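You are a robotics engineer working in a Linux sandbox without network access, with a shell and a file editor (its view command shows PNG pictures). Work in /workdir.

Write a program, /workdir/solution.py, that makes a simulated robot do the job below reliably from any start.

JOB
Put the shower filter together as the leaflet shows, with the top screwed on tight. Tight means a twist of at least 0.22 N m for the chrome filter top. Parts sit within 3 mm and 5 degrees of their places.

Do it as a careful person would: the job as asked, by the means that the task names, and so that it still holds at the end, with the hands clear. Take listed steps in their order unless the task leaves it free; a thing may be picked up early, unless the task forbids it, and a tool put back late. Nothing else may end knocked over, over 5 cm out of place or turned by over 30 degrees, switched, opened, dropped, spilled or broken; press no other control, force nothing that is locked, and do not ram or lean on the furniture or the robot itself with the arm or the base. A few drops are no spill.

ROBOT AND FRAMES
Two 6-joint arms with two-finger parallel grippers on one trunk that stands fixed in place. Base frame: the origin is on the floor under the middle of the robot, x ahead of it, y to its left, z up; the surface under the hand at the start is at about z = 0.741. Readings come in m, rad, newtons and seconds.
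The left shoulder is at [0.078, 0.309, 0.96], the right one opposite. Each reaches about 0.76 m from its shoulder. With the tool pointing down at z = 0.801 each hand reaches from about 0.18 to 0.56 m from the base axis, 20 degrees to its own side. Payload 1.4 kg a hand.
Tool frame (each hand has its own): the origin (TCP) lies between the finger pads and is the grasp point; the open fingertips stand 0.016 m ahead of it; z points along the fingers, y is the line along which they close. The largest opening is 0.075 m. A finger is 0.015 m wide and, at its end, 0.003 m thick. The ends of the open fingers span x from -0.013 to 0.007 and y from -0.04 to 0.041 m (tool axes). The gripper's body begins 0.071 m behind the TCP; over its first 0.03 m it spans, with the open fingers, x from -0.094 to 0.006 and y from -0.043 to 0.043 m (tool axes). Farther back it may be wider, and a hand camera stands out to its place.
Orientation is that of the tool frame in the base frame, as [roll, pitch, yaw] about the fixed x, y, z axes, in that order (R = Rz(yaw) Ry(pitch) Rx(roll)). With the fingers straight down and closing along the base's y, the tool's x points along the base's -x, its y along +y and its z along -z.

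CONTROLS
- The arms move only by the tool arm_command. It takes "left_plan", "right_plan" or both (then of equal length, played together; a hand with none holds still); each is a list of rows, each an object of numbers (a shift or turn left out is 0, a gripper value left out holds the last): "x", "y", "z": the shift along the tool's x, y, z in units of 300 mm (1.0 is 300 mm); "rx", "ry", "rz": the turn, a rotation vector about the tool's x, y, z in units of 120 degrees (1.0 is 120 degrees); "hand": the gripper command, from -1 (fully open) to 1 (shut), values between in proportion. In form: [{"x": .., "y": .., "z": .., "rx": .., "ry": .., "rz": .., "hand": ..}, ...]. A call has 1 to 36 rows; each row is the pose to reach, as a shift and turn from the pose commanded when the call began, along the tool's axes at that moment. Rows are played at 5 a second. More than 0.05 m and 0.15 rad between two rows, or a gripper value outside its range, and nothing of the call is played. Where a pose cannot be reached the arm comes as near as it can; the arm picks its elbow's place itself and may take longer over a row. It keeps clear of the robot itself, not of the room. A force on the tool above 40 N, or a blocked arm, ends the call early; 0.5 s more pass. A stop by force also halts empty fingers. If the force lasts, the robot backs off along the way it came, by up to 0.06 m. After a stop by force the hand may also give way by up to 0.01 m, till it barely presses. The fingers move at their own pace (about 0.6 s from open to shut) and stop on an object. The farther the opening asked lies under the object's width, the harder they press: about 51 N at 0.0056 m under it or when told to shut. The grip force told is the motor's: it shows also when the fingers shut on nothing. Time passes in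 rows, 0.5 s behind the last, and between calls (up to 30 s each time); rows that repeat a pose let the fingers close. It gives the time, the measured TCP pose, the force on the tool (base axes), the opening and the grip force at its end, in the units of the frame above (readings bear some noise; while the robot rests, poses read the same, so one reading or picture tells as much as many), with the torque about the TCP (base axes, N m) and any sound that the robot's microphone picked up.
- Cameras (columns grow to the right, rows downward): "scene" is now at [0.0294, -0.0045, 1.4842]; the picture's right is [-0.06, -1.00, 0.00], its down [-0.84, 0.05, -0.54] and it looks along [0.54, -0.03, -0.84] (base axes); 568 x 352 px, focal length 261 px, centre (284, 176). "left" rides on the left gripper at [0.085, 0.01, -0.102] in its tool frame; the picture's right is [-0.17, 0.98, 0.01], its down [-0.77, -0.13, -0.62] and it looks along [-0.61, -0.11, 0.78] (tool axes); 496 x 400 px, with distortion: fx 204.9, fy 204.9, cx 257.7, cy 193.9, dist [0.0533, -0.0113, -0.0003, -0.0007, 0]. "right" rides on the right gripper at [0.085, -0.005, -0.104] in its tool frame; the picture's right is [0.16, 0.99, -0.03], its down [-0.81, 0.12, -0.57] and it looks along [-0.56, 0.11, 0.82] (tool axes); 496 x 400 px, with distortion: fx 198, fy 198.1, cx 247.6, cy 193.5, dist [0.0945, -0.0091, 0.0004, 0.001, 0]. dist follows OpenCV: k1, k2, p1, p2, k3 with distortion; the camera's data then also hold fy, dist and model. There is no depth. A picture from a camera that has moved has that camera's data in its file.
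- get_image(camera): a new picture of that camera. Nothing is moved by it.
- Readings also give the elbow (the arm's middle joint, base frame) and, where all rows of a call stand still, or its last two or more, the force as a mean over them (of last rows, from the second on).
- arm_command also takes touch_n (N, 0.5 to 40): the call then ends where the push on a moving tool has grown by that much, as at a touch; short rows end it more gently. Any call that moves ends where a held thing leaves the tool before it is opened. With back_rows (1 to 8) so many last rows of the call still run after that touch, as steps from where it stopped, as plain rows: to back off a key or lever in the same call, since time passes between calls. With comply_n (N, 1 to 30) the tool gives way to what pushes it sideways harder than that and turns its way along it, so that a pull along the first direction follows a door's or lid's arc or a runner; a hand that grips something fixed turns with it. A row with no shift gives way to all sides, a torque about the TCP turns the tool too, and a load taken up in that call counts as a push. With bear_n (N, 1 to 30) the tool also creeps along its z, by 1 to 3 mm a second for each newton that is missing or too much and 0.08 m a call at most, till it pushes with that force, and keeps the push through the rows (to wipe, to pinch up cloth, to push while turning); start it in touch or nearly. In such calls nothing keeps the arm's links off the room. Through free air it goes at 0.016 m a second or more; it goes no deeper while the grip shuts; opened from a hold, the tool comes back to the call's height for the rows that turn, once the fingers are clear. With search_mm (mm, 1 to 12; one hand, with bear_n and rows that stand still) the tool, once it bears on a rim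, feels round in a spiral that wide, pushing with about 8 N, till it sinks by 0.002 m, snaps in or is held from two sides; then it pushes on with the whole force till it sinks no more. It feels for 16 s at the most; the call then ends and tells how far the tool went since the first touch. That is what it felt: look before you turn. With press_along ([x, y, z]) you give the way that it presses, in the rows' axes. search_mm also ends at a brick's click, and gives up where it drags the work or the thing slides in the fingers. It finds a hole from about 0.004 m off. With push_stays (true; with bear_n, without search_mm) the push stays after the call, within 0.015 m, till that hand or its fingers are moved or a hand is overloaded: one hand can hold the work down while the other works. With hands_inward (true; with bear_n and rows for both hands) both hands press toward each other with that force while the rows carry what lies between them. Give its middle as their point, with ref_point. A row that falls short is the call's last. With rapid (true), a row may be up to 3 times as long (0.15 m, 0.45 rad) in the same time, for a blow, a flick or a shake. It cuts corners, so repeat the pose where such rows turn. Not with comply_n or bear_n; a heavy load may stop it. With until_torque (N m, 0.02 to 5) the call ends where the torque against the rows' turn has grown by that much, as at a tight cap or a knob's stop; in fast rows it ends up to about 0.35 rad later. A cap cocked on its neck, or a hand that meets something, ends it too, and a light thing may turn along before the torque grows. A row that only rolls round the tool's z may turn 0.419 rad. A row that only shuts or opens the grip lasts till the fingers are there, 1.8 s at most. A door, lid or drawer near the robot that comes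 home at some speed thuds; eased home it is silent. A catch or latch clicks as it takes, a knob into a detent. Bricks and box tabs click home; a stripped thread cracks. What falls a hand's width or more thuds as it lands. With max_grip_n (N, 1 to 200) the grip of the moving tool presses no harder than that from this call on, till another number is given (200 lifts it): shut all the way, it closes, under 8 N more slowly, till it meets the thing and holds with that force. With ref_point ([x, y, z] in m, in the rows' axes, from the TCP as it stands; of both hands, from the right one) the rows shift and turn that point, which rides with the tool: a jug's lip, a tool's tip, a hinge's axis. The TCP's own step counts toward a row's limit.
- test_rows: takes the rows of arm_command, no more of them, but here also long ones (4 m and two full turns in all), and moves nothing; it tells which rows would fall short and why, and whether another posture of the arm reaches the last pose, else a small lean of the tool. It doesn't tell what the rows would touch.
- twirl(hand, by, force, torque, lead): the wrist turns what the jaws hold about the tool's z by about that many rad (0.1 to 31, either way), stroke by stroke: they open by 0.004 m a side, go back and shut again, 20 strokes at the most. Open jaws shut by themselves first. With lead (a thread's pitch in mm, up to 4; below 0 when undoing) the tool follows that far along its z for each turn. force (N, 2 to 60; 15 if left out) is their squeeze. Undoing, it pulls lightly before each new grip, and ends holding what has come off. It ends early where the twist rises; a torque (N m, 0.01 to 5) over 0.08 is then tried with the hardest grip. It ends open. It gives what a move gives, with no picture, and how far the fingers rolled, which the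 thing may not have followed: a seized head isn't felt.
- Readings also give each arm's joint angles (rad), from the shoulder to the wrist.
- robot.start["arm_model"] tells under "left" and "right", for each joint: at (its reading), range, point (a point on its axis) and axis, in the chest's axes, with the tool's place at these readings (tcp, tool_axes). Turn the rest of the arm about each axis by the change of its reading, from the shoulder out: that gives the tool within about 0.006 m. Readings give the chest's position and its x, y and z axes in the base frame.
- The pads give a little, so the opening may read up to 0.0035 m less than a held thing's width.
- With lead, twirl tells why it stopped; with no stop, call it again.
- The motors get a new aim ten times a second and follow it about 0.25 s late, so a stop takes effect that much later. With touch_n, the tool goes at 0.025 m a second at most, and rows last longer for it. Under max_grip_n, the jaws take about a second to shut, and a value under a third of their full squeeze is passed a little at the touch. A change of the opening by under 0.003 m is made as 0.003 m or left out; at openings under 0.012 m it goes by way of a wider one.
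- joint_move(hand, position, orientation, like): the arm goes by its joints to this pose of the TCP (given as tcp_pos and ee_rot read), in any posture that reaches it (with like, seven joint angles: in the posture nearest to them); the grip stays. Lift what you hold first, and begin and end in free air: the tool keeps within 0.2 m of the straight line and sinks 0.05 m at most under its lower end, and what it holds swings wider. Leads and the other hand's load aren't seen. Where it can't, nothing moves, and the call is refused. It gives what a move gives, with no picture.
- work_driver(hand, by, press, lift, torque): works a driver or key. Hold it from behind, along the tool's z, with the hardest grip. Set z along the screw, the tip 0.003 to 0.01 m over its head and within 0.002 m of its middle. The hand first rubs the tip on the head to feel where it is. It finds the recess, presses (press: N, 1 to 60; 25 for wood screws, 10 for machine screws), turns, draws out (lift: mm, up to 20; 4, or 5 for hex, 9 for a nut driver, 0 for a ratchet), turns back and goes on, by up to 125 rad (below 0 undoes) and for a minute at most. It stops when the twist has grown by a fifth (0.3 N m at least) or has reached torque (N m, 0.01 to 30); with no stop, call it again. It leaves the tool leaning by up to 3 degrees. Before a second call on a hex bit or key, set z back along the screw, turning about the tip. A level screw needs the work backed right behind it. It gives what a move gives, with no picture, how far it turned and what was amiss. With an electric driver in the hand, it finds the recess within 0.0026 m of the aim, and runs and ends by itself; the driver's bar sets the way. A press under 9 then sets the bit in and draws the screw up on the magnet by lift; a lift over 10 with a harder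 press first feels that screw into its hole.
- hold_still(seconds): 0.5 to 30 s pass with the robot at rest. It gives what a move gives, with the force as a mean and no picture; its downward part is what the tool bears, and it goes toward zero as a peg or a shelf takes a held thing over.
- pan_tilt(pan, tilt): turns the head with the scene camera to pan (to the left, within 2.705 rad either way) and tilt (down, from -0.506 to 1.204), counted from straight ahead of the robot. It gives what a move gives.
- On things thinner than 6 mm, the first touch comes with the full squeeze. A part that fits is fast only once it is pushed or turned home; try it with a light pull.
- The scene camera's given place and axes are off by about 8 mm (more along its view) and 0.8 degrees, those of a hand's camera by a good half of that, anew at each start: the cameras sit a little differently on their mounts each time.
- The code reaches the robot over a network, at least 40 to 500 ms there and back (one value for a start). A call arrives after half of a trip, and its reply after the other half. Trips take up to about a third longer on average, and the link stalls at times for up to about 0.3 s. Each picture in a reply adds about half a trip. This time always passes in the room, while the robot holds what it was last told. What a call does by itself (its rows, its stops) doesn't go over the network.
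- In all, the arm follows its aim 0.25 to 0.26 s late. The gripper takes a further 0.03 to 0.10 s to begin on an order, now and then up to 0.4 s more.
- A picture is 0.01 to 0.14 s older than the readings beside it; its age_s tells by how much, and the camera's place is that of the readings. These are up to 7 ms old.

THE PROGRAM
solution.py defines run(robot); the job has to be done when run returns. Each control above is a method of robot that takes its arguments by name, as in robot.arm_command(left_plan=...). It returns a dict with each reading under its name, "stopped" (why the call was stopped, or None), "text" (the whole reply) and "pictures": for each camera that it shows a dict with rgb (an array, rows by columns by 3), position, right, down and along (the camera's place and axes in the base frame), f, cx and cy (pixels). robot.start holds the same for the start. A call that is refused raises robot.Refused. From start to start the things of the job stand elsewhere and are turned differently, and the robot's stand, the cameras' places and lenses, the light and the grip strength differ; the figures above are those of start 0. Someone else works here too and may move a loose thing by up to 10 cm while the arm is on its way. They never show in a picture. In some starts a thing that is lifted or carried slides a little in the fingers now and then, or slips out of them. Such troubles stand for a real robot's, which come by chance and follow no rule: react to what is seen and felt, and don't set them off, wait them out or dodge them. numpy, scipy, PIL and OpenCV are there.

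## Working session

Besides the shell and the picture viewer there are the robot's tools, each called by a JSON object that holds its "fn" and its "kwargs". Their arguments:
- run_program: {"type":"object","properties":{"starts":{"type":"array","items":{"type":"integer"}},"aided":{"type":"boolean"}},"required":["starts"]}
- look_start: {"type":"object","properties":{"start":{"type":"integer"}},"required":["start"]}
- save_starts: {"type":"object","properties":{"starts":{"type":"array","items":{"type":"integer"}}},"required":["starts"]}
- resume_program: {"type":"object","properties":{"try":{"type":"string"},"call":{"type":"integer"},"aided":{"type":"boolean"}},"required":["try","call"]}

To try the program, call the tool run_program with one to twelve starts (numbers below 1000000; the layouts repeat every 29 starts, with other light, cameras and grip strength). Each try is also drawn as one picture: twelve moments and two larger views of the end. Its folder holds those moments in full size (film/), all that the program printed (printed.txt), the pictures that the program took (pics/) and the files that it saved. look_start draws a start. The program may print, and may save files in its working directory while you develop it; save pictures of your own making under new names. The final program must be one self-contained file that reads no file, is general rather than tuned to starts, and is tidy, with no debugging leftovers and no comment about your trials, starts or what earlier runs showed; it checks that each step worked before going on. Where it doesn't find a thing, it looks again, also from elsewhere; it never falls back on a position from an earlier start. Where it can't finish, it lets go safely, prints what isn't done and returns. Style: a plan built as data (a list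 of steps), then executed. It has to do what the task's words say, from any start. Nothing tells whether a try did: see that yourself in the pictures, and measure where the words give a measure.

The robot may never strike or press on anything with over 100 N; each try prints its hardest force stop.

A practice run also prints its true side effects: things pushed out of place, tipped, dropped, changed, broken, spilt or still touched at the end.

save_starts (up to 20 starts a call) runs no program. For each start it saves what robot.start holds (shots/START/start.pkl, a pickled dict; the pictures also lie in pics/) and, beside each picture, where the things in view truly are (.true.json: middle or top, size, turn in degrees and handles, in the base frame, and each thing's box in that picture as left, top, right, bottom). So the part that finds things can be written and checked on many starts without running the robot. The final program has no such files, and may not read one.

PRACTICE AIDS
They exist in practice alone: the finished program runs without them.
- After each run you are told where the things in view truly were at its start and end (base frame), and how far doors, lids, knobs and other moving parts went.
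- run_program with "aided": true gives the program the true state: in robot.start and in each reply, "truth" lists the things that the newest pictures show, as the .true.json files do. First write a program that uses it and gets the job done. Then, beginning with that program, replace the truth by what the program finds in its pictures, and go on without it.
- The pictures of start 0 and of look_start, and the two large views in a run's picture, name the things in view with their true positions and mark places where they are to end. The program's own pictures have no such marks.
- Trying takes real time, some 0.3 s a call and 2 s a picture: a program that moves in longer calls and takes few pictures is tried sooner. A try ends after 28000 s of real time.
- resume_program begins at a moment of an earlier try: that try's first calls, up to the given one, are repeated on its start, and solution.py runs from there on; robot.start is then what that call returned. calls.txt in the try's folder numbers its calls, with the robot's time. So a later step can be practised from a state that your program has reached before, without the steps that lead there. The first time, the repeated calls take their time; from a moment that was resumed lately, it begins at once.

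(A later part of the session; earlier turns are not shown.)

```bash
cd /workdir; for s in 6 7; do echo == $s; grep -B1 -E "threaded" runs/025_start$s/trace.txt | grep -v '^--' | cut -c1-150; grep -E "SETBACK|END|>" runs/025_start$s/trace.txt | cut -c1-330; grep -c align runs/025_start$s/trace.txt; done; sed -n '/STEP run the top/,$p' runs/025_start6/trace.txt | awk '/q6/{printf "%s/%s ", $5,$7; next}{print}' | cut -c1-420
```

```text
== 6
67 look r was77 foo108 s0.969 L[-0.8 0.5 12.4] op49.9 q0.983 t0.3/T1 est [0.6 0.4 106.6] true [-1. 0. 106.5] ft0
69 threaded was68 was68 L[-0.9 0.4 12.4] op50.6 q0.983 t1.0/T1 est [0.8 -0. 89.5] true [-1. 0. 88.5] ft0
100 look l min102 sta128 s0.969 L[4.4 0.4 22.6] op42.2 t0.4/T0 est [0.7 0. 106.5] true [1. -1. 105.5] ft0
102 threaded min104 L[4.3 0.4 22.7] op42.2 t0.4/T1 est [-0.1 0.1 90.1] true [0. 0. 88.5] ft0
131 look l cot67 cot67 sta127 s0.973 L[3.1 0.5 22.2] op43.1 t0.6/T0 est [0.1 -0. 108.2] true [-1. -1. 107.5] ft0
133 threaded cot73 L[3.1 0.5 22.2] op43.1 t0.4/T0 est [0.2 -0.2 89.4] true [0. -1. 88.5] ft0
162 look l car92 sta129 s0.973 L[3.4 0.4 22.3] op42.5 t0.4/T0 est [-0.3 -0.6 107.1] true [-1. -1. 107.5] ft0
164 threaded car99 L[3.4 0.4 22.3] op42.5 t0.4/T1 est [0.3 -0.5 90.1] true [0. -1. 90.5] ft0
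193 look r she99 sta127 s0.973 L[4.3 0.5 34.9] op51.0 t0.2/T1 est [-0.1 0. 91.] true [-4. -2. 92.5] ft0
195 threaded she88 L[4.3 0.5 35.] op51.0 t0.5/T1 est [2. 1.3 75.] true [-2. -2. 77.5] ft0
223 look r top107 sta111 s0.974 L[3.9 0.7 21.1] op57.2 t0.1/T1 est [0.7 0.3 106.6] true [1. 1. 106.5] ft0
225 threaded top105 L[3.8 0.7 21.1] op57.2 t0.3/T1 est [-0.6 -0.4 91.] true [-1. 0. 90.5] ft1
549 END was[0. 0. 20.] t0 y-9.0 min[1. 0. 24.] t0 y-129.0 car[0. 0. 67.] t0 y11.0 cot[0. 0. 45.] t0 y-150.0 foo[315. -6. 734.] t0 y-109.0 top[0. 0. 85.] t0 y-18.0 she[1. 1. 24.] t0 y-115.0 scale 0.974 true 0.990 real 3870 cpu 38
6
== 7
70 look r was84 foo114 s1.059 L[-0.3 0.3 11.6] op54.8 q0.977 t0.5/T1 est [0.4 0.1 116.9] true [-1. 1. 115.5] ft0
72 threaded was34 was71 L[-1.4 0.4 12.3] op55.8 q0.977 t3.6/T6 est [1.9 0.8 96.6] true [0. 0. 95.5] ft0
104 look l car83 sta131 s1.057 L[1.9 0.5 20.4] op47.5 t0.4/T0 est [-0.4 -0.1 116.8] true [0. -2. 115.5] ft0
106 threaded car86 L[1.8 0.5 20.4] op47.5 t0.1/T1 est [-0.5 1. 97.1] true [0. -1. 96.5] ft0
134 look l min94 sta130 s1.057 L[2.2 0.5 21.2] op46.2 t0.5/T0 est [-0.1 0.6 116.5] true [1. -1. 116.5] ft0
136 threaded min93 L[2.1 0.5 21.2] op46.2 t0.3/T1 est [-0.6 1.5 96.3] true [1. 0. 96.5] ft0
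164 look l cot76 sta139 s1.059 L[1.9 0.3 21.9] op47.2 t0.7/T1 est [0.2 0. 117.3] true [0. -1. 117.5] ft0
166 threaded cot85 L[1.8 0.3 21.9] op47.2 t0.4/T1 est [-0.4 0.6 96.9] true [0. -1. 96.5] ft0
206 look r she84 sta126 s1.059 L[8.1 0.2 28.4] op55.8 t0.4/T1 est [0.1 0.4 102.1] true [-1. 3. 102.5] ft0
208 threaded she44 she81 L[4.5 0. 33.] op55.8 t15.1/T1 est [3.1 3.6 77.1] true [-1. 2. 80.5] ft0
240 look r top88 sta90 s1.061 L[7.8 0.4 23.6] op63.0 t0.3/T1 est [0.4 -0.2 117.3] true [1. 2. 118.] ft0
242 threaded top88 L[7.6 0.5 23.8] op63.0 t0.3/T0 est [-0.3 -0.8 97.8] true [0. 0. 98.] ft0
178 SETBACK the shell is no longer where it was she[276. -189. 7.] t0 y-164.0
522 END was[0. 1. 21.] t0 y-45.0 min[1. 0. 50.] t0 y-167.0 car[0. 1. 27.] t0 y135.0 cot[0. 0. 73.] t0 y86.0 foo[331. -4. 742.] t0 y-145.0 top[0. 0. 93.] t0 y-51.0 she[1. 0. 27.] t0 y83.0 scale 1.061 true 1.077 real 3943 cpu 45
6
230 STEP run the top down its thread clock 359
230 stroke
232 look r sta116 s0.974
234 reach [-0.1 0.2 0.9] [-1.1 -0.5 -4.6]
235 look r sta123 s0.974
236 reach [0.1 -0. -1.] [-1.1 -0.5 -5.4]
237 reach [-0.2 -0.7 -0.3] [-1.3 -1.1 -5.7]
239 shut 57.2 51.2
33/0.10 244 stroked False top[0. 0. 91.] t0 y96.0 foo[315. -5. 734.] t0 y-132.0
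244 inspect
246 look r sta107 s0.974
246 level top 91.0 seat 92.0 top[0. 0. 90.] t0 y74.0 foo[315. -6. 734.] t0 y-132.0
246 STEP tighten the top clock 387
248 look r sta118 s0.974
250 reach [-0.2 -0.5 -0.3] [-0.7 -1.2 -5.5]
251 look r sta123 s0.974
252 reach [-0.2 -0.2 -0.8] [-0.9 -1.3 -6.2]
253 reach [-0. -0.1 -0.5] [-1. -1.4 -6.6]
255 shut 57.4 50.7
258 look r sta91 s0.974 L[1.3 1.8 108.4] op57.4 t35.9/T36
259 hold_cup
260 reach [-0.7 0.5 0.4] [-0.6 0.4 -3.7]
262 reach [2.9 -2.9 2.9] [1.9 -2.1 -1.2]
264 reach [-0.1 0.4 -0.3] [1.8 -1.8 -1.5]
266 reach [-0.5 0.2 0.4] [2.8 -2.6 -0.7]
268 shut 59.0 51.3
268 wrench
14/0.12 16/0.10 19/0.08 16/0.05 19/0.05 21/0.06 25/0.03 21/0.08 22/0.09 30/0.10 27/0.05 28/0.12 28/0.04 29/0.09 33/0.08 38/0.12 34/0.11 39/0.13 41/0.07 42/0.07 39/0.02 31/0.05 38/0.06 37/0.07 27/0.08 30/0.08 23/0.08 22/0.04 23/0.09 22/0.07 25/0.09 20/0.10 305 hold_cup
307 reach [-1.6 1.1 0.] [-0.8 0.2 2.4]
310 reach [0.7 0.1 -1.3] [3.5 -2.9 -0.5]
312 reach [-1.3 -0.9 -0.9] [2.4 -3.7 -1.2]
313 reach [0.5 -0.2 0.6] [2.8 -3.9 -0.7]
315 shut 58.3 51.4
315 wrench
10/0.12 11/0.05 12/0.07 12/0.10 18/0.04 16/0.06 24/0.12 27/0.04 27/0.06 26/0.11 29/0.07 33/0.10 33/0.09 34/0.08 35/0.09 35/0.12 37/0.09 36/0.06 32/0.06 36/0.05 36/0.06 26/0.04 26/0.07 28/0.09 19/0.07 27/0.08 19/0.06 23/0.09 21/0.09 349 hold_cup
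351 reach [0.8 -0.2 1.8] [-0.3 0.7 3.5]
354 reach [0.3 -0. -0.6] [2.6 -3.3 0.1]
356 reach [0.1 -0.1 -1.1] [2.7 -3.3 -0.8]
357 reach [-0.6 0.1 -0.4] [2.2 -3.2 -1.1]
359 shut 58.5 51.1
359 wrench
18/0.06 21/0.06 17/0.06 21/0.06 21/0.07 22/0.07 23/0.11 19/0.04 24/0.07 25/0.09 28/0.13 34/0.07 29/0.12 35/0.11 31/0.11 30/0.09 31/0.09 34/0.05 33/0.05 26/0.11 27/0.07 28/0.02 17/0.06 15/0.02 22/0.04 12/0.05 22/0.07 391 hold_cup
393 reach [-1.4 1.3 1.2] [-0.7 1. 2.9]
396 reach [-0.5 0.3 -1.4] [3.2 -3.1 -0.3]
398 reach [-0.4 -0.1 -0.6] [2.9 -3.2 -0.8]
399 reach [-0.3 -0.4 0.3] [2.6 -3.5 -0.5]
401 shut 59.0 50.9
401 wrench
17/0.01 16/0.09 23/0.09 20/0.13 21/0.04 21/0.11 29/0.12 26/0.11 25/0.10 31/0.10 31/0.12 36/0.11 26/0.04 32/0.07 33/0.05 33/0.10 29/0.13 23/0.08 13/0.06 26/0.05 20/0.05 16/0.04 20/0.07 19/0.06 9/0.03 431 hold_cup
433 reach [-2.1 1.7 0.4] [-1.1 1.7 2.4]
436 reach [0.9 -1.1 -0.1] [3.1 -2.6 0.1]
438 reach [0. -1.6 -0.5] [3.1 -4. -0.4]
439 reach [-0.7 0.4 -0.6] [2.5 -3.6 -0.8]
441 shut 59.0 51.0
441 wrench
20/0.08 23/0.06 23/0.08 24/0.09 20/0.08 21/0.05 24/0.11 24/0.11 26/0.11 27/0.12 22/0.04 34/0.09 22/0.01 25/0.03 29/0.06 20/0.02 17/0.04 22/0.07 20/0.04 12/0.09 12/0.05 10/0.07 12/0.03 469 hold_cup
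471 reach [-1.8 1.9 1.4] [-1.8 1.6 1.9]
474 reach [1.4 -1.5 0.3] [3.4 -3.1 -0.6]
476 reach [-1.1 0.6 -1.] [2.5 -2.5 -1.5]
477 reach [0.8 -1.2 0.4] [3.1 -3.5 -1.2]
479 shut 58.7 50.8
479 wrench
21/0.12 24/0.06 27/0.06 18/0.08 23/0.07 24/0.11 26/0.07 28/0.11 22/0.07 24/0.06 27/0.06 24/0.10 19/0.05 26/0.10 19/0.08 10/0.03 13/0.10 12/0.04 9/0.03 6/0.03 4/0.01 505 hold_cup
507 reach [-0.3 -0.1 3.4] [0.3 0.3 2.3]
510 reach [0.9 -0.3 -0.6] [3.3 -3.1 -0.2]
512 reach [-1. 0.3 -0.2] [2.5 -2.9 -0.4]
513 reach [-0. -0.6 -0.5] [2.4 -3.4 -0.8]
515 shut 58.3 51.5
515 wrench
23/0.11 24/0.04 24/0.10 24/0.09 28/0.10 22/0.11 27/0.10 27/0.08 29/0.09 23/0.08 31/0.09 14/0.05 20/0.06 17/0.05 12/0.09 36/0.37 51/0.39 64/0.49 537 STEP stand the filter on the table clock 719
539 stand
541 look r sta87 s0.974 L[0.3 1.8 108.2] op57.4 t0.8/T2
543 reach [-0.9 -0.4 7.5] [-2.3 -1.4 8.9]
546 inspect foot
548 look r sta76 s0.974
548 STEP take the hands away clock 740
549 END was[0. 0. 20.] t0 y-9.0 min[1. 0. 24.] t0 y-129.0 car[0. 0. 67.] t0 y11.0 cot[0. 0. 45.] t0 y-150.0 foo[315. -6. 734.] t0 y-109.0 top[0. 0. 85.] t0 y-18.0 she[1. 1. 24.] t0 y-115.0 scale 0.974 true 0.990 real 3870 cpu 38
```

View /workdir/runs/025_start7/film.png

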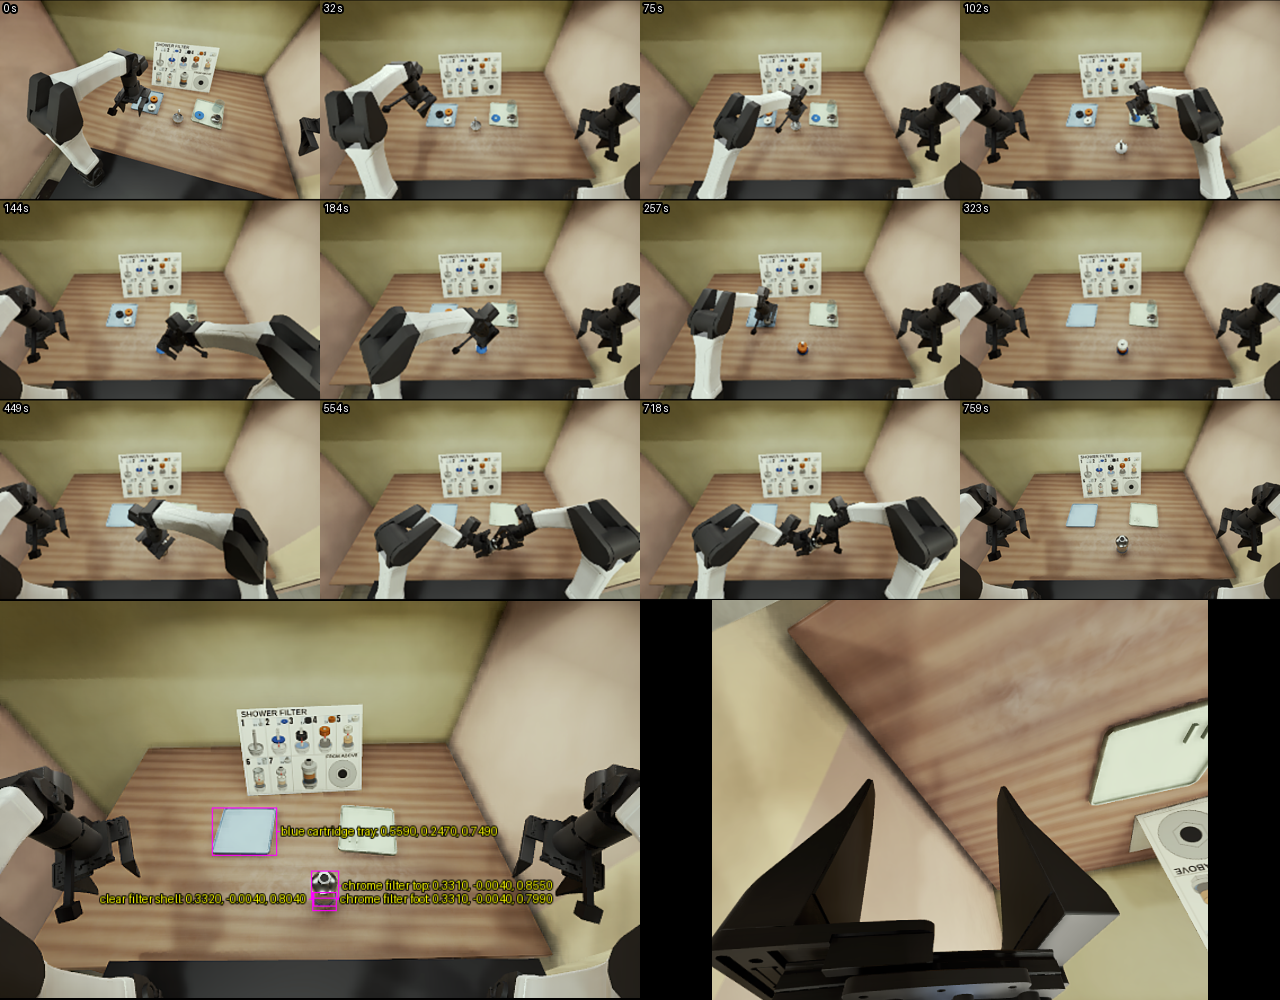

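```bash
cd /workdir && ls && wc -l src/* dev/dbg.py && cat src/a_head.py src/b_parts.py
```

```text
__pycache__
dev
pics
runs
shots
solution.py
src
start0
view
   71 src/a_head.py
   79 src/b_parts.py
  153 src/c_picture.py
   35 src/d_leaflet.py
  273 src/e_arm.py
  178 src/f_world.py
  375 src/g_job.py
   40 src/h_run.py
   95 dev/dbg.py
 1299 total
"""Put the shower filter together as the leaflet shows and screw its top on tight.

The head camera reads the order of the cartridges from the leaflet. The hand cameras find the parts
by their outlines, and each sighting also refines a model of how the arms differ from their readings.
The foot is stood where both hands reach it and the parts are threaded on under the camera's eye.
The top is run down on the table, then tightened while the other hand holds the foot.
"""
import itertools
from dataclasses import dataclass, replace

import cv2
import numpy as np
from scipy.linalg import block_diag
from scipy.spatial.transform import Rotation

MM = 0.001
UP = np.array([0.0, 0.0, 1.0])
UPRIGHT = np.eye(3)
NOMINAL_TABLE = 0.741


class Setback(Exception):
    """A step did not work out; it may be tried again."""


# ---------------------------------------------------------------- geometry

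def unit(v):
    return v / np.maximum(np.linalg.norm(v, axis=-1, keepdims=True), 1e-12)


def length(v):
    return np.linalg.norm(v, axis=-1)


def turn(vector):
    return cv2.Rodrigues(np.array(vector, float))[0]


def turn_vector(matrix):
    return Rotation.from_matrix(matrix).as_rotvec()


def frame(axes):
    """The rotation nearest to three rounded axes."""
    u, _, v = np.linalg.svd(np.array(axes, float).T)
    return u @ v


def levelling(axis):
    """The rotation vector that stands this axis upright."""
    return unit(np.cross(axis, UP)) * np.arccos(np.clip(axis[2], -1, 1))


def tool_axes(heading, lean=0.0, roll=0.0):
    """Fingers down, leaning toward the heading and closing across it, then rolled."""
    return turn(heading * UP) @ turn([0, -lean, 0]) @ np.diag([-1.0, 1.0, -1.0]) @ turn(roll * UP)


def circle(count):
    angle = np.arange(count) * 2 * np.pi / count
    return np.c_[np.cos(angle), np.sin(angle), np.zeros(count)]


def patch(radius, step, first=UPRIGHT[0], second=UPRIGHT[1]):
    """A square grid of shifts in the plane of two directions."""
    ticks = step * np.arange(-np.ceil(radius / step), np.ceil(radius / step) + 1)
    a, b = np.meshgrid(ticks, ticks)
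    return a.reshape(-1, 1) * first + b.reshape(-1, 1) * second


# ---------------------------------------------------------------- the parts

@dataclass
class Shape:
    """A round body, in mm at nominal size, with its base at height 0."""
    rings: list   # edges: (radius, height)
    walls: list   # cylinders seen in silhouette: (radius, bottom, top)
    solids: list  # tubes that hide what is behind them: (bore, radius, bottom, top)

    @property
    def radius(self):
        return max(r for r, _ in self.rings)

    @property
    def height(self):
        return max(z for _, z in self.rings)

    def carrying(self, other, level):
        return Shape(self.rings + [(r, z + level) for r, z in other.rings],
                     self.walls + [(r, a + level, b + level) for r, a, b in other.walls],
                     self.solids + [(i, r, a + level, b + level) for i, r, a, b in other.solids])

    def outline(self, base, axes, scale, eye, gap=2.5):
        """Points and tangents of the edges that show from the eye."""
        eye = (eye - base) @ axes / (scale * MM)
        points, tangents = [], []
        for radius, z in self.rings:
            around = circle(max(12, int(2 * np.pi * radius / gap)))
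            points.append(radius * around + z * UP)
            tangents.append(np.cross(UP, around))
        for (radius, bottom, top), side in itertools.product(self.walls, (1, -1)):
            angle = np.arctan2(eye[1], eye[0]) + side * np.arccos(min(1, radius / length(eye[:2])))
            z = np.arange(bottom + gap / 2, top, gap)[:, None]
            points.append(radius * turn(angle * UP)[:, 0] + z * UP)
            tangents.append(np.ones_like(z) * side * UP)
        points, tangents = np.vstack(points), np.vstack(tangents)
        ray, shown = eye - points, np.ones(len(points), bool)
        closest = -(points * ray)[:, :2].sum(1) / length(ray[:, :2]) ** 2
        for bore, radius, bottom, top in self.solids:
            enter, leave = np.sort((np.array([[bottom + 0.3], [top - 0.3]]) - points[:, 2]) / ray[:, 2], 0).clip(0)
            off_axis = [length((points + t[:, None] * ray)[:, :2]) for t in (closest.clip(enter, leave), enter, leave)]
            shown &= (leave <= enter) | (off_axis[0] > radius - 0.3) | (np.maximum(*off_axis[1:]) < bore)
        return base + points[shown] @ axes.T * scale * MM, tangents[shown] @ axes.T


@dataclass
class Part:
    shape: Shape
    width: float       # between the fingers, mm
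    fingertips: float  # their height over the part's base, mm
    squeeze: float     # N
    crispness: float   # how well its outline scores when it is in plain view
    mark: tuple = ()   # a ring of one colour on it: radius, height, shares of white
    tint: float = 0    # of clear plastic: the share of red that it takes out of what lies behind it


def cartridge(colour):
    shape = Shape([(22.2, 21.3), (6.3, 21.3), (22.2, 0)], [(22.2, 0, 21.3)], [(0, 22.2, 0, 21.3)])
    return Part(shape, 44.4, 7, 14, 0.68, (14, 21.3, colour))


PARTS = {  # the plainest first: what has been found is kept out of the later searches
    "washer": Part(Shape([(26, 4.8), (6.6, 4.8), (26, 0)], [], [(0, 26, 0, 4.8)]),
                   52.2, -3.5, 4, 0.68, (15, 4.8, (0.16, 0.35, 0.68))),
    "mineral": cartridge((0.8, 0.45, 0.2)),
    "carbon": cartridge((0.16, 0.16, 0.16)),
    "cotton": cartridge((1, 1, 0.98)),
    "foot": Part(Shape([(30, 28), (30, 17), (4.7, 104), (5.5, 92)], [(30, 17, 28), (5.5, 26, 103)],
                       [(27.5, 30, 17, 28), (0, 30, 17, 20), (0, 5.5, 20, 103)]), 11, 62, 40, 0.48),
    "top": Part(Shape([(9.25, 39), (14, 39), (29.2, 17), (29.5, 0)], [(29.5, 0, 17)],
                      [(0, 29.2, 0, 17), (0, 20, 17, 22), (0, 13.8, 17, 39)]),
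                59, 5, 25, 0.45, (5, 39, (0.11, 0.11, 0.11))),
    "shell": Part(Shape([(25.4, 66.6), (25.2, -0.6)], [(25.2, 0, 66)], []), 52.5, 18, 25, 0.32, tint=0.1),
}
CARTRIDGES = ("mineral", "cotton", "carbon")
CUP_FLOOR, CUP_RIM, ROD_TIP = 20.0, 28.0, 104.0  # mm over the foot's base
TOP_LOOSE, TOP_HOME = 92.0, 85.5                 # the top's base at the thread's start and end
```

```bash
cd /workdir && cat src/c_picture.py src/d_leaflet.py
```

```text
# ---------------------------------------------------------------- pictures

def sample(image, pixels):
    flat = pixels.reshape(-1, pixels.shape[-2], 2).astype(np.float32)
    values = cv2.remap(image, flat, None, cv2.INTER_LINEAR, borderMode=cv2.BORDER_CONSTANT)
    return values.reshape(pixels.shape[:-1] + image.shape[2:])


@dataclass
class Match:
    """A shape's pose as fitted to a picture."""
    base: np.ndarray
    axes: np.ndarray
    spread: np.ndarray  # covariance of the shift of its base and of its turn
    support: float      # share of the outline in view that lies on edges
    shown: float        # share of the outline that is in view
    merit: float


class Picture:
    def __init__(self, data):
        self.image = cv2.GaussianBlur(np.asarray(data["rgb"], np.float32), (0, 0), 0.6)
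        self.focal = np.array([data["f"], data.get("fy", data["f"])])
        self.centre = np.array([data["cx"], data["cy"]]) - 0.5
        self.lens = np.array(data.get("dist", np.zeros(5)), float)
        self.eye = np.array(data["position"], float)
        self.axes = frame([data["right"], data["down"], data["along"]])
        self.white = np.percentile(self.image, 97, axis=(0, 1))
        self.clear = np.pad(np.ones(np.array(self.image.shape[:2]) - 6, np.float32), 3)
        gx, gy = (cv2.Sobel(self.image, cv2.CV_32F, *order) / 8 for order in ((1, 0), (0, 1)))
        xx, yy, xy = (gx * gx).mean(2), (gy * gy).mean(2), (gx * gy).mean(2)
        level = xx + yy + 25 + 0.5 * cv2.GaussianBlur(xx + yy, (0, 0), 2)
        self.edges = np.dstack([xx - yy, 2 * xy]) / level[..., None]

    def project(self, points):
        local = (points - self.eye) @ self.axes
        x, y = (np.clip(local[..., k] / np.maximum(local[..., 2], MM), -1.6, 1.6) for k in (0, 1))
        k1, k2, p1, p2, k3 = self.lens
        r = x * x + y * y
        gain = 1 + r * (k1 + r * (k2 + r * k3)) + 2 * (p1 * y + p2 * x)
        return np.stack([x * gain + p2 * r, y * gain + p1 * r], -1) * self.focal + self.centre

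    def shows(self, point):
        return length(point - self.eye) < 0.55 and (abs(self.project(point) - self.centre) < self.centre + 15).all()

    def normals(self, points, tangents):
        pixels = self.project(points)
        return pixels, unit(self.project(points + 0.1 * MM * tangents) - pixels)[:, ::-1] * [1, -1]

    def hide(self, points):
        """Leave out of all searches what the hull of these points covers."""
        hull = cv2.convexHull(self.project(points).round().astype(np.int32))
        cv2.fillConvexPoly(self.clear, hull, 0)
        cv2.polylines(self.clear, [hull], True, 0, 4)

    def likeness(self, part, base, axes, scale, shifts):
        """How well the colours suit the part at each of the shifts, from 0 to 1."""
        if part.mark:
            radius, height, colour = part.mark
            pixels = self.project(base + (radius * circle(10) + height * UP) @ axes.T * scale * MM + shifts[:, None])
            seen = sample(self.image, pixels) / self.white
            light = (seen.mean(-1, keepdims=True) / np.mean(colour)).clip(0.5, 1.3)
            wrong = np.log((seen / light + 0.25) / np.add(colour, 0.25))
            good = np.exp(-(wrong.std(-1) / 0.26) ** 6 - (wrong.mean(-1) / 0.36) ** 6)
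        elif part.tint:
            points, tangents = Shape([], part.shape.walls, []).outline(base, axes, scale, self.eye, gap=5)
            pixels, across = self.project(points + shifts[:, None]), 3 * self.normals(points, tangents)[1]
            step = np.log((sample(self.image, pixels + across) + 10) / (sample(self.image, pixels - across) + 10))
            good = (1.3 * np.exp(-((step @ [-1, 0.6, 0.4] - part.tint) / 0.075) ** 4)).clip(0, 1)
        else:
            return np.ones(len(shifts))
        clear = sample(self.clear, pixels)
        return (good * clear).sum(1) / np.maximum(clear.sum(1), 0.4 * clear.shape[1])

    def merit(self, part, base, axes, scale, shifts=np.zeros((1, 3))):
        """About 1 where the part is, far less elsewhere."""
        pose = base, axes, scale, shifts
        return self.scores(part.shape, *pose) / part.crispness * self.likeness(part, *pose)

    def scores(self, shape, base, axes, scale, shifts):
        """How well the outline lies along edges at each of the shifts."""
        points, tangents = shape.outline(base, axes, scale, self.eye, gap=4)
        _, n = self.normals(points, tangents)
        pixels = self.project(points + shifts[:, None])
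        edges, clear = sample(self.edges, pixels), sample(self.clear, pixels)
        along = edges[..., 0] * (n[:, 0] ** 2 - n[:, 1] ** 2) + edges[..., 1] * 2 * n[:, 0] * n[:, 1]
        return (along * clear).sum(1) / np.maximum(clear.sum(1), 0.7 * len(points))

    def nearest_edges(self, pixels, normals, reach, shade=None):
        """Offset along each normal to the nearest edge, and its weight; shade picks one kind of edge."""
        ticks = np.arange(-np.ceil(2 * reach) - 1, np.ceil(2 * reach) + 1.01, 0.5)
        line = pixels[:, None] + ticks[:, None] * normals[:, None]
        sideways = (normals[:, ::-1] * [1, -1])[:, None]
        profile = sum(sample(self.image, line + k * sideways) for k in (-1, 0, 1)) / 3
        step = profile[:, 2:] - profile[:, :-2]
        size = np.sqrt((step * step).mean(-1)) if shade is None else np.maximum(step @ shade, 0)
        before, here, after = size[:, :-2], size[:, 1:-1], size[:, 2:]
        ticks = ticks[2:-2]
        offset = ticks + 0.25 * (after - before) / np.maximum(2 * here - before - after, 1e-6)
        merit = ((here >= before) & (here > after)) * np.sqrt(here) * np.exp(-0.5 * (ticks / reach) ** 2)
        best = np.arange(len(pixels)), merit.argmax(1)
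        found = merit[best] > 0
        return np.where(found, offset[best], 0), found * here[best] ** 2 / (here[best] ** 2 + 25)

    def fit_points(self, points, tangents, pivot, doubt, reaches, shade=None):
        """The shift and turn about the pivot that lay these points onto edges; the rows of doubt are likely ones."""
        move, firmness = np.zeros(6), np.linalg.inv(doubt.T @ doubt)
        for reach in reaches:
            rotation = turn(move[3:])
            arms = (points - pivot) @ rotation.T
            moved = pivot + move[:3] + arms
            pixels, normals = self.normals(moved, tangents @ rotation.T)
            shown = sample(self.clear, pixels) > 0.9
            offset, weight = self.nearest_edges(pixels, normals, reach, shade)
            weight *= shown
            slope = np.stack([((self.project(moved + 1e-4 * e) - pixels) * normals).sum(1) / 1e-4 for e in UPRIGHT], 1)
            slope = np.c_[slope, np.cross(arms, slope)]
            miss = offset
            for tolerance in (1, 0.6, 0.4, 0.3):
                weighted = slope.T * weight / (1 + (miss / (tolerance * reach)) ** 2)
                spread = np.linalg.inv(weighted @ slope + firmness)
                change = spread @ (weighted @ offset - firmness @ move)
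                miss = offset - slope @ change
            move += change
        return move, spread, weight[abs(miss) < 0.9].sum() / max(shown.sum(), 1), shown.mean()

    def fit(self, part, base, axes, scale, doubt):
        """Fit a part whose outline lies within a few pixels of where this pose has it."""
        for reaches in ((2.5, 1.5), (1.2, 1)):
            points, tangents = part.shape.outline(base, axes, scale, self.eye)
            move, spread, support, shown = self.fit_points(points, tangents, base, doubt, reaches)
            base, axes = base + move[:3], turn(move[3:]) @ axes
        return Match(base, axes, spread, support, shown, self.merit(part, base, axes, scale)[0])

    def best_fit(self, part, scale, leads, doubt=np.diag(np.repeat([0.015, 0.07], 3))):
        """The best that can be made of some leads: (merit, base, axes)."""
        leads = sorted(leads, key=lambda lead: -lead[0])[:4]
        return max((self.fit(part, base, axes, scale, doubt) for _, base, axes in leads), key=lambda m: m.merit)

    def search(self, part, scale, centres, radius, depth, stances=(UPRIGHT,)):
        """The best match with its base within a radius beside, and a depth over or under, one of the centres."""
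        leads = []
        for centre, axes in itertools.product(centres, stances):
            ray = centre - self.eye
            shifts = patch(radius, 1.6 * length(ray) / self.focal[0])
            layers = round(depth / max(abs(ray[2]), 0.08) / 0.04)
            bases = [centre + ray * 0.04 * layer for layer in range(-layers, layers + 1)]
            merits = np.array([self.merit(part, base, axes, scale, shifts) for base in bases])
            layer, shift = np.unravel_index(merits.argmax(), merits.shape)
            leads.append((merits.max(), bases[layer] + shifts[shift], axes))
        return self.best_fit(part, scale, leads)


# ---------------------------------------------------------------- the leaflet

# Places on the card, in mm right and up from the washer drawn in panel 2, and inks as shares of the paper's white.
CARD_PAPER = [(178, 88), (38, -144), (138, -144), (-44, 26), (34, 20), (122, 10), (202, 14)]
CARD_MARKS = [((-9, -3), "washer"), ((9, -3), "washer"), ((26, 59), "washer"), ((214, -130), "carbon")]
CARD_PANELS = [[(79, 5), (104, 59)], [(156, 16), (182, 59)], [(235, 19), (260, 59)]]
CARD_INKS = {"washer": (0.2, 0.32, 0.65), "mineral": (0.8, 0.4, 0.2), "cotton": (0.92, 0.92, 0.9),
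             "carbon": (0.15, 0.15, 0.15), "paper": (1, 1, 1)}
CARD_LEAN, CARD_WASHER_HEIGHT = 0.52, 0.167


def cartridge_order(picture):
    """The cartridges of panels 3 to 5, or None where the card can't be read in this picture."""
    around = cv2.medianBlur(np.uint8(picture.image), 21)
    red, green, blue = np.moveaxis((picture.image + 10) / (around + 10.0), -1, 0)
    _, _, stats, blobs = cv2.connectedComponentsWithStats(np.uint8((blue > 1.5 * red) & (blue > 1.2 * green)))
    places = np.array(CARD_PAPER + [place for place, _ in CARD_MARKS] + sum(CARD_PANELS, [])) * MM
    places = np.c_[np.zeros(len(places)), -places[:, 0], places[:, 1]]
    stances = np.array([places @ (turn(yaw * UP) @ turn([0, CARD_LEAN, 0])).T * size + nudge
                        for yaw in np.arange(-0.6, 0.6, 0.025) for size in np.arange(0.88, 1.13, 0.015)
                        for nudge in patch(3 * MM, 3 * MM, UPRIGHT[1], UP)])
    misfit = dict.fromkeys(itertools.permutations(CARTRIDGES), np.inf)
    for blob in blobs[1:][stats[1:, cv2.CC_STAT_AREA] >= 10]:
        ray = picture.axes @ np.r_[(blob - picture.centre) / picture.focal, 1]
        washer = picture.eye + ray * (NOMINAL_TABLE + CARD_WASHER_HEIGHT - picture.eye[2]) / min(ray[2], -0.05)
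        colours = sample(picture.image, picture.project(washer + stances))
        colours /= np.median(colours[:, :len(CARD_PAPER)], axis=1, keepdims=True) + 1
        for order in misfit:
            inks = ["paper"] * len(CARD_PAPER) + [ink for _, ink in CARD_MARKS] + list(np.repeat(order, 2))
            wrong = length(colours - [CARD_INKS[ink] for ink in inks]).clip(0, 0.7) ** 2
            misfit[order] = min(misfit[order], wrong.sum(1).min())
    best, second = sorted(misfit, key=misfit.get)[:2]
    return best if misfit[best] < 0.7 and misfit[second] > misfit[best] + 0.6 else None
```

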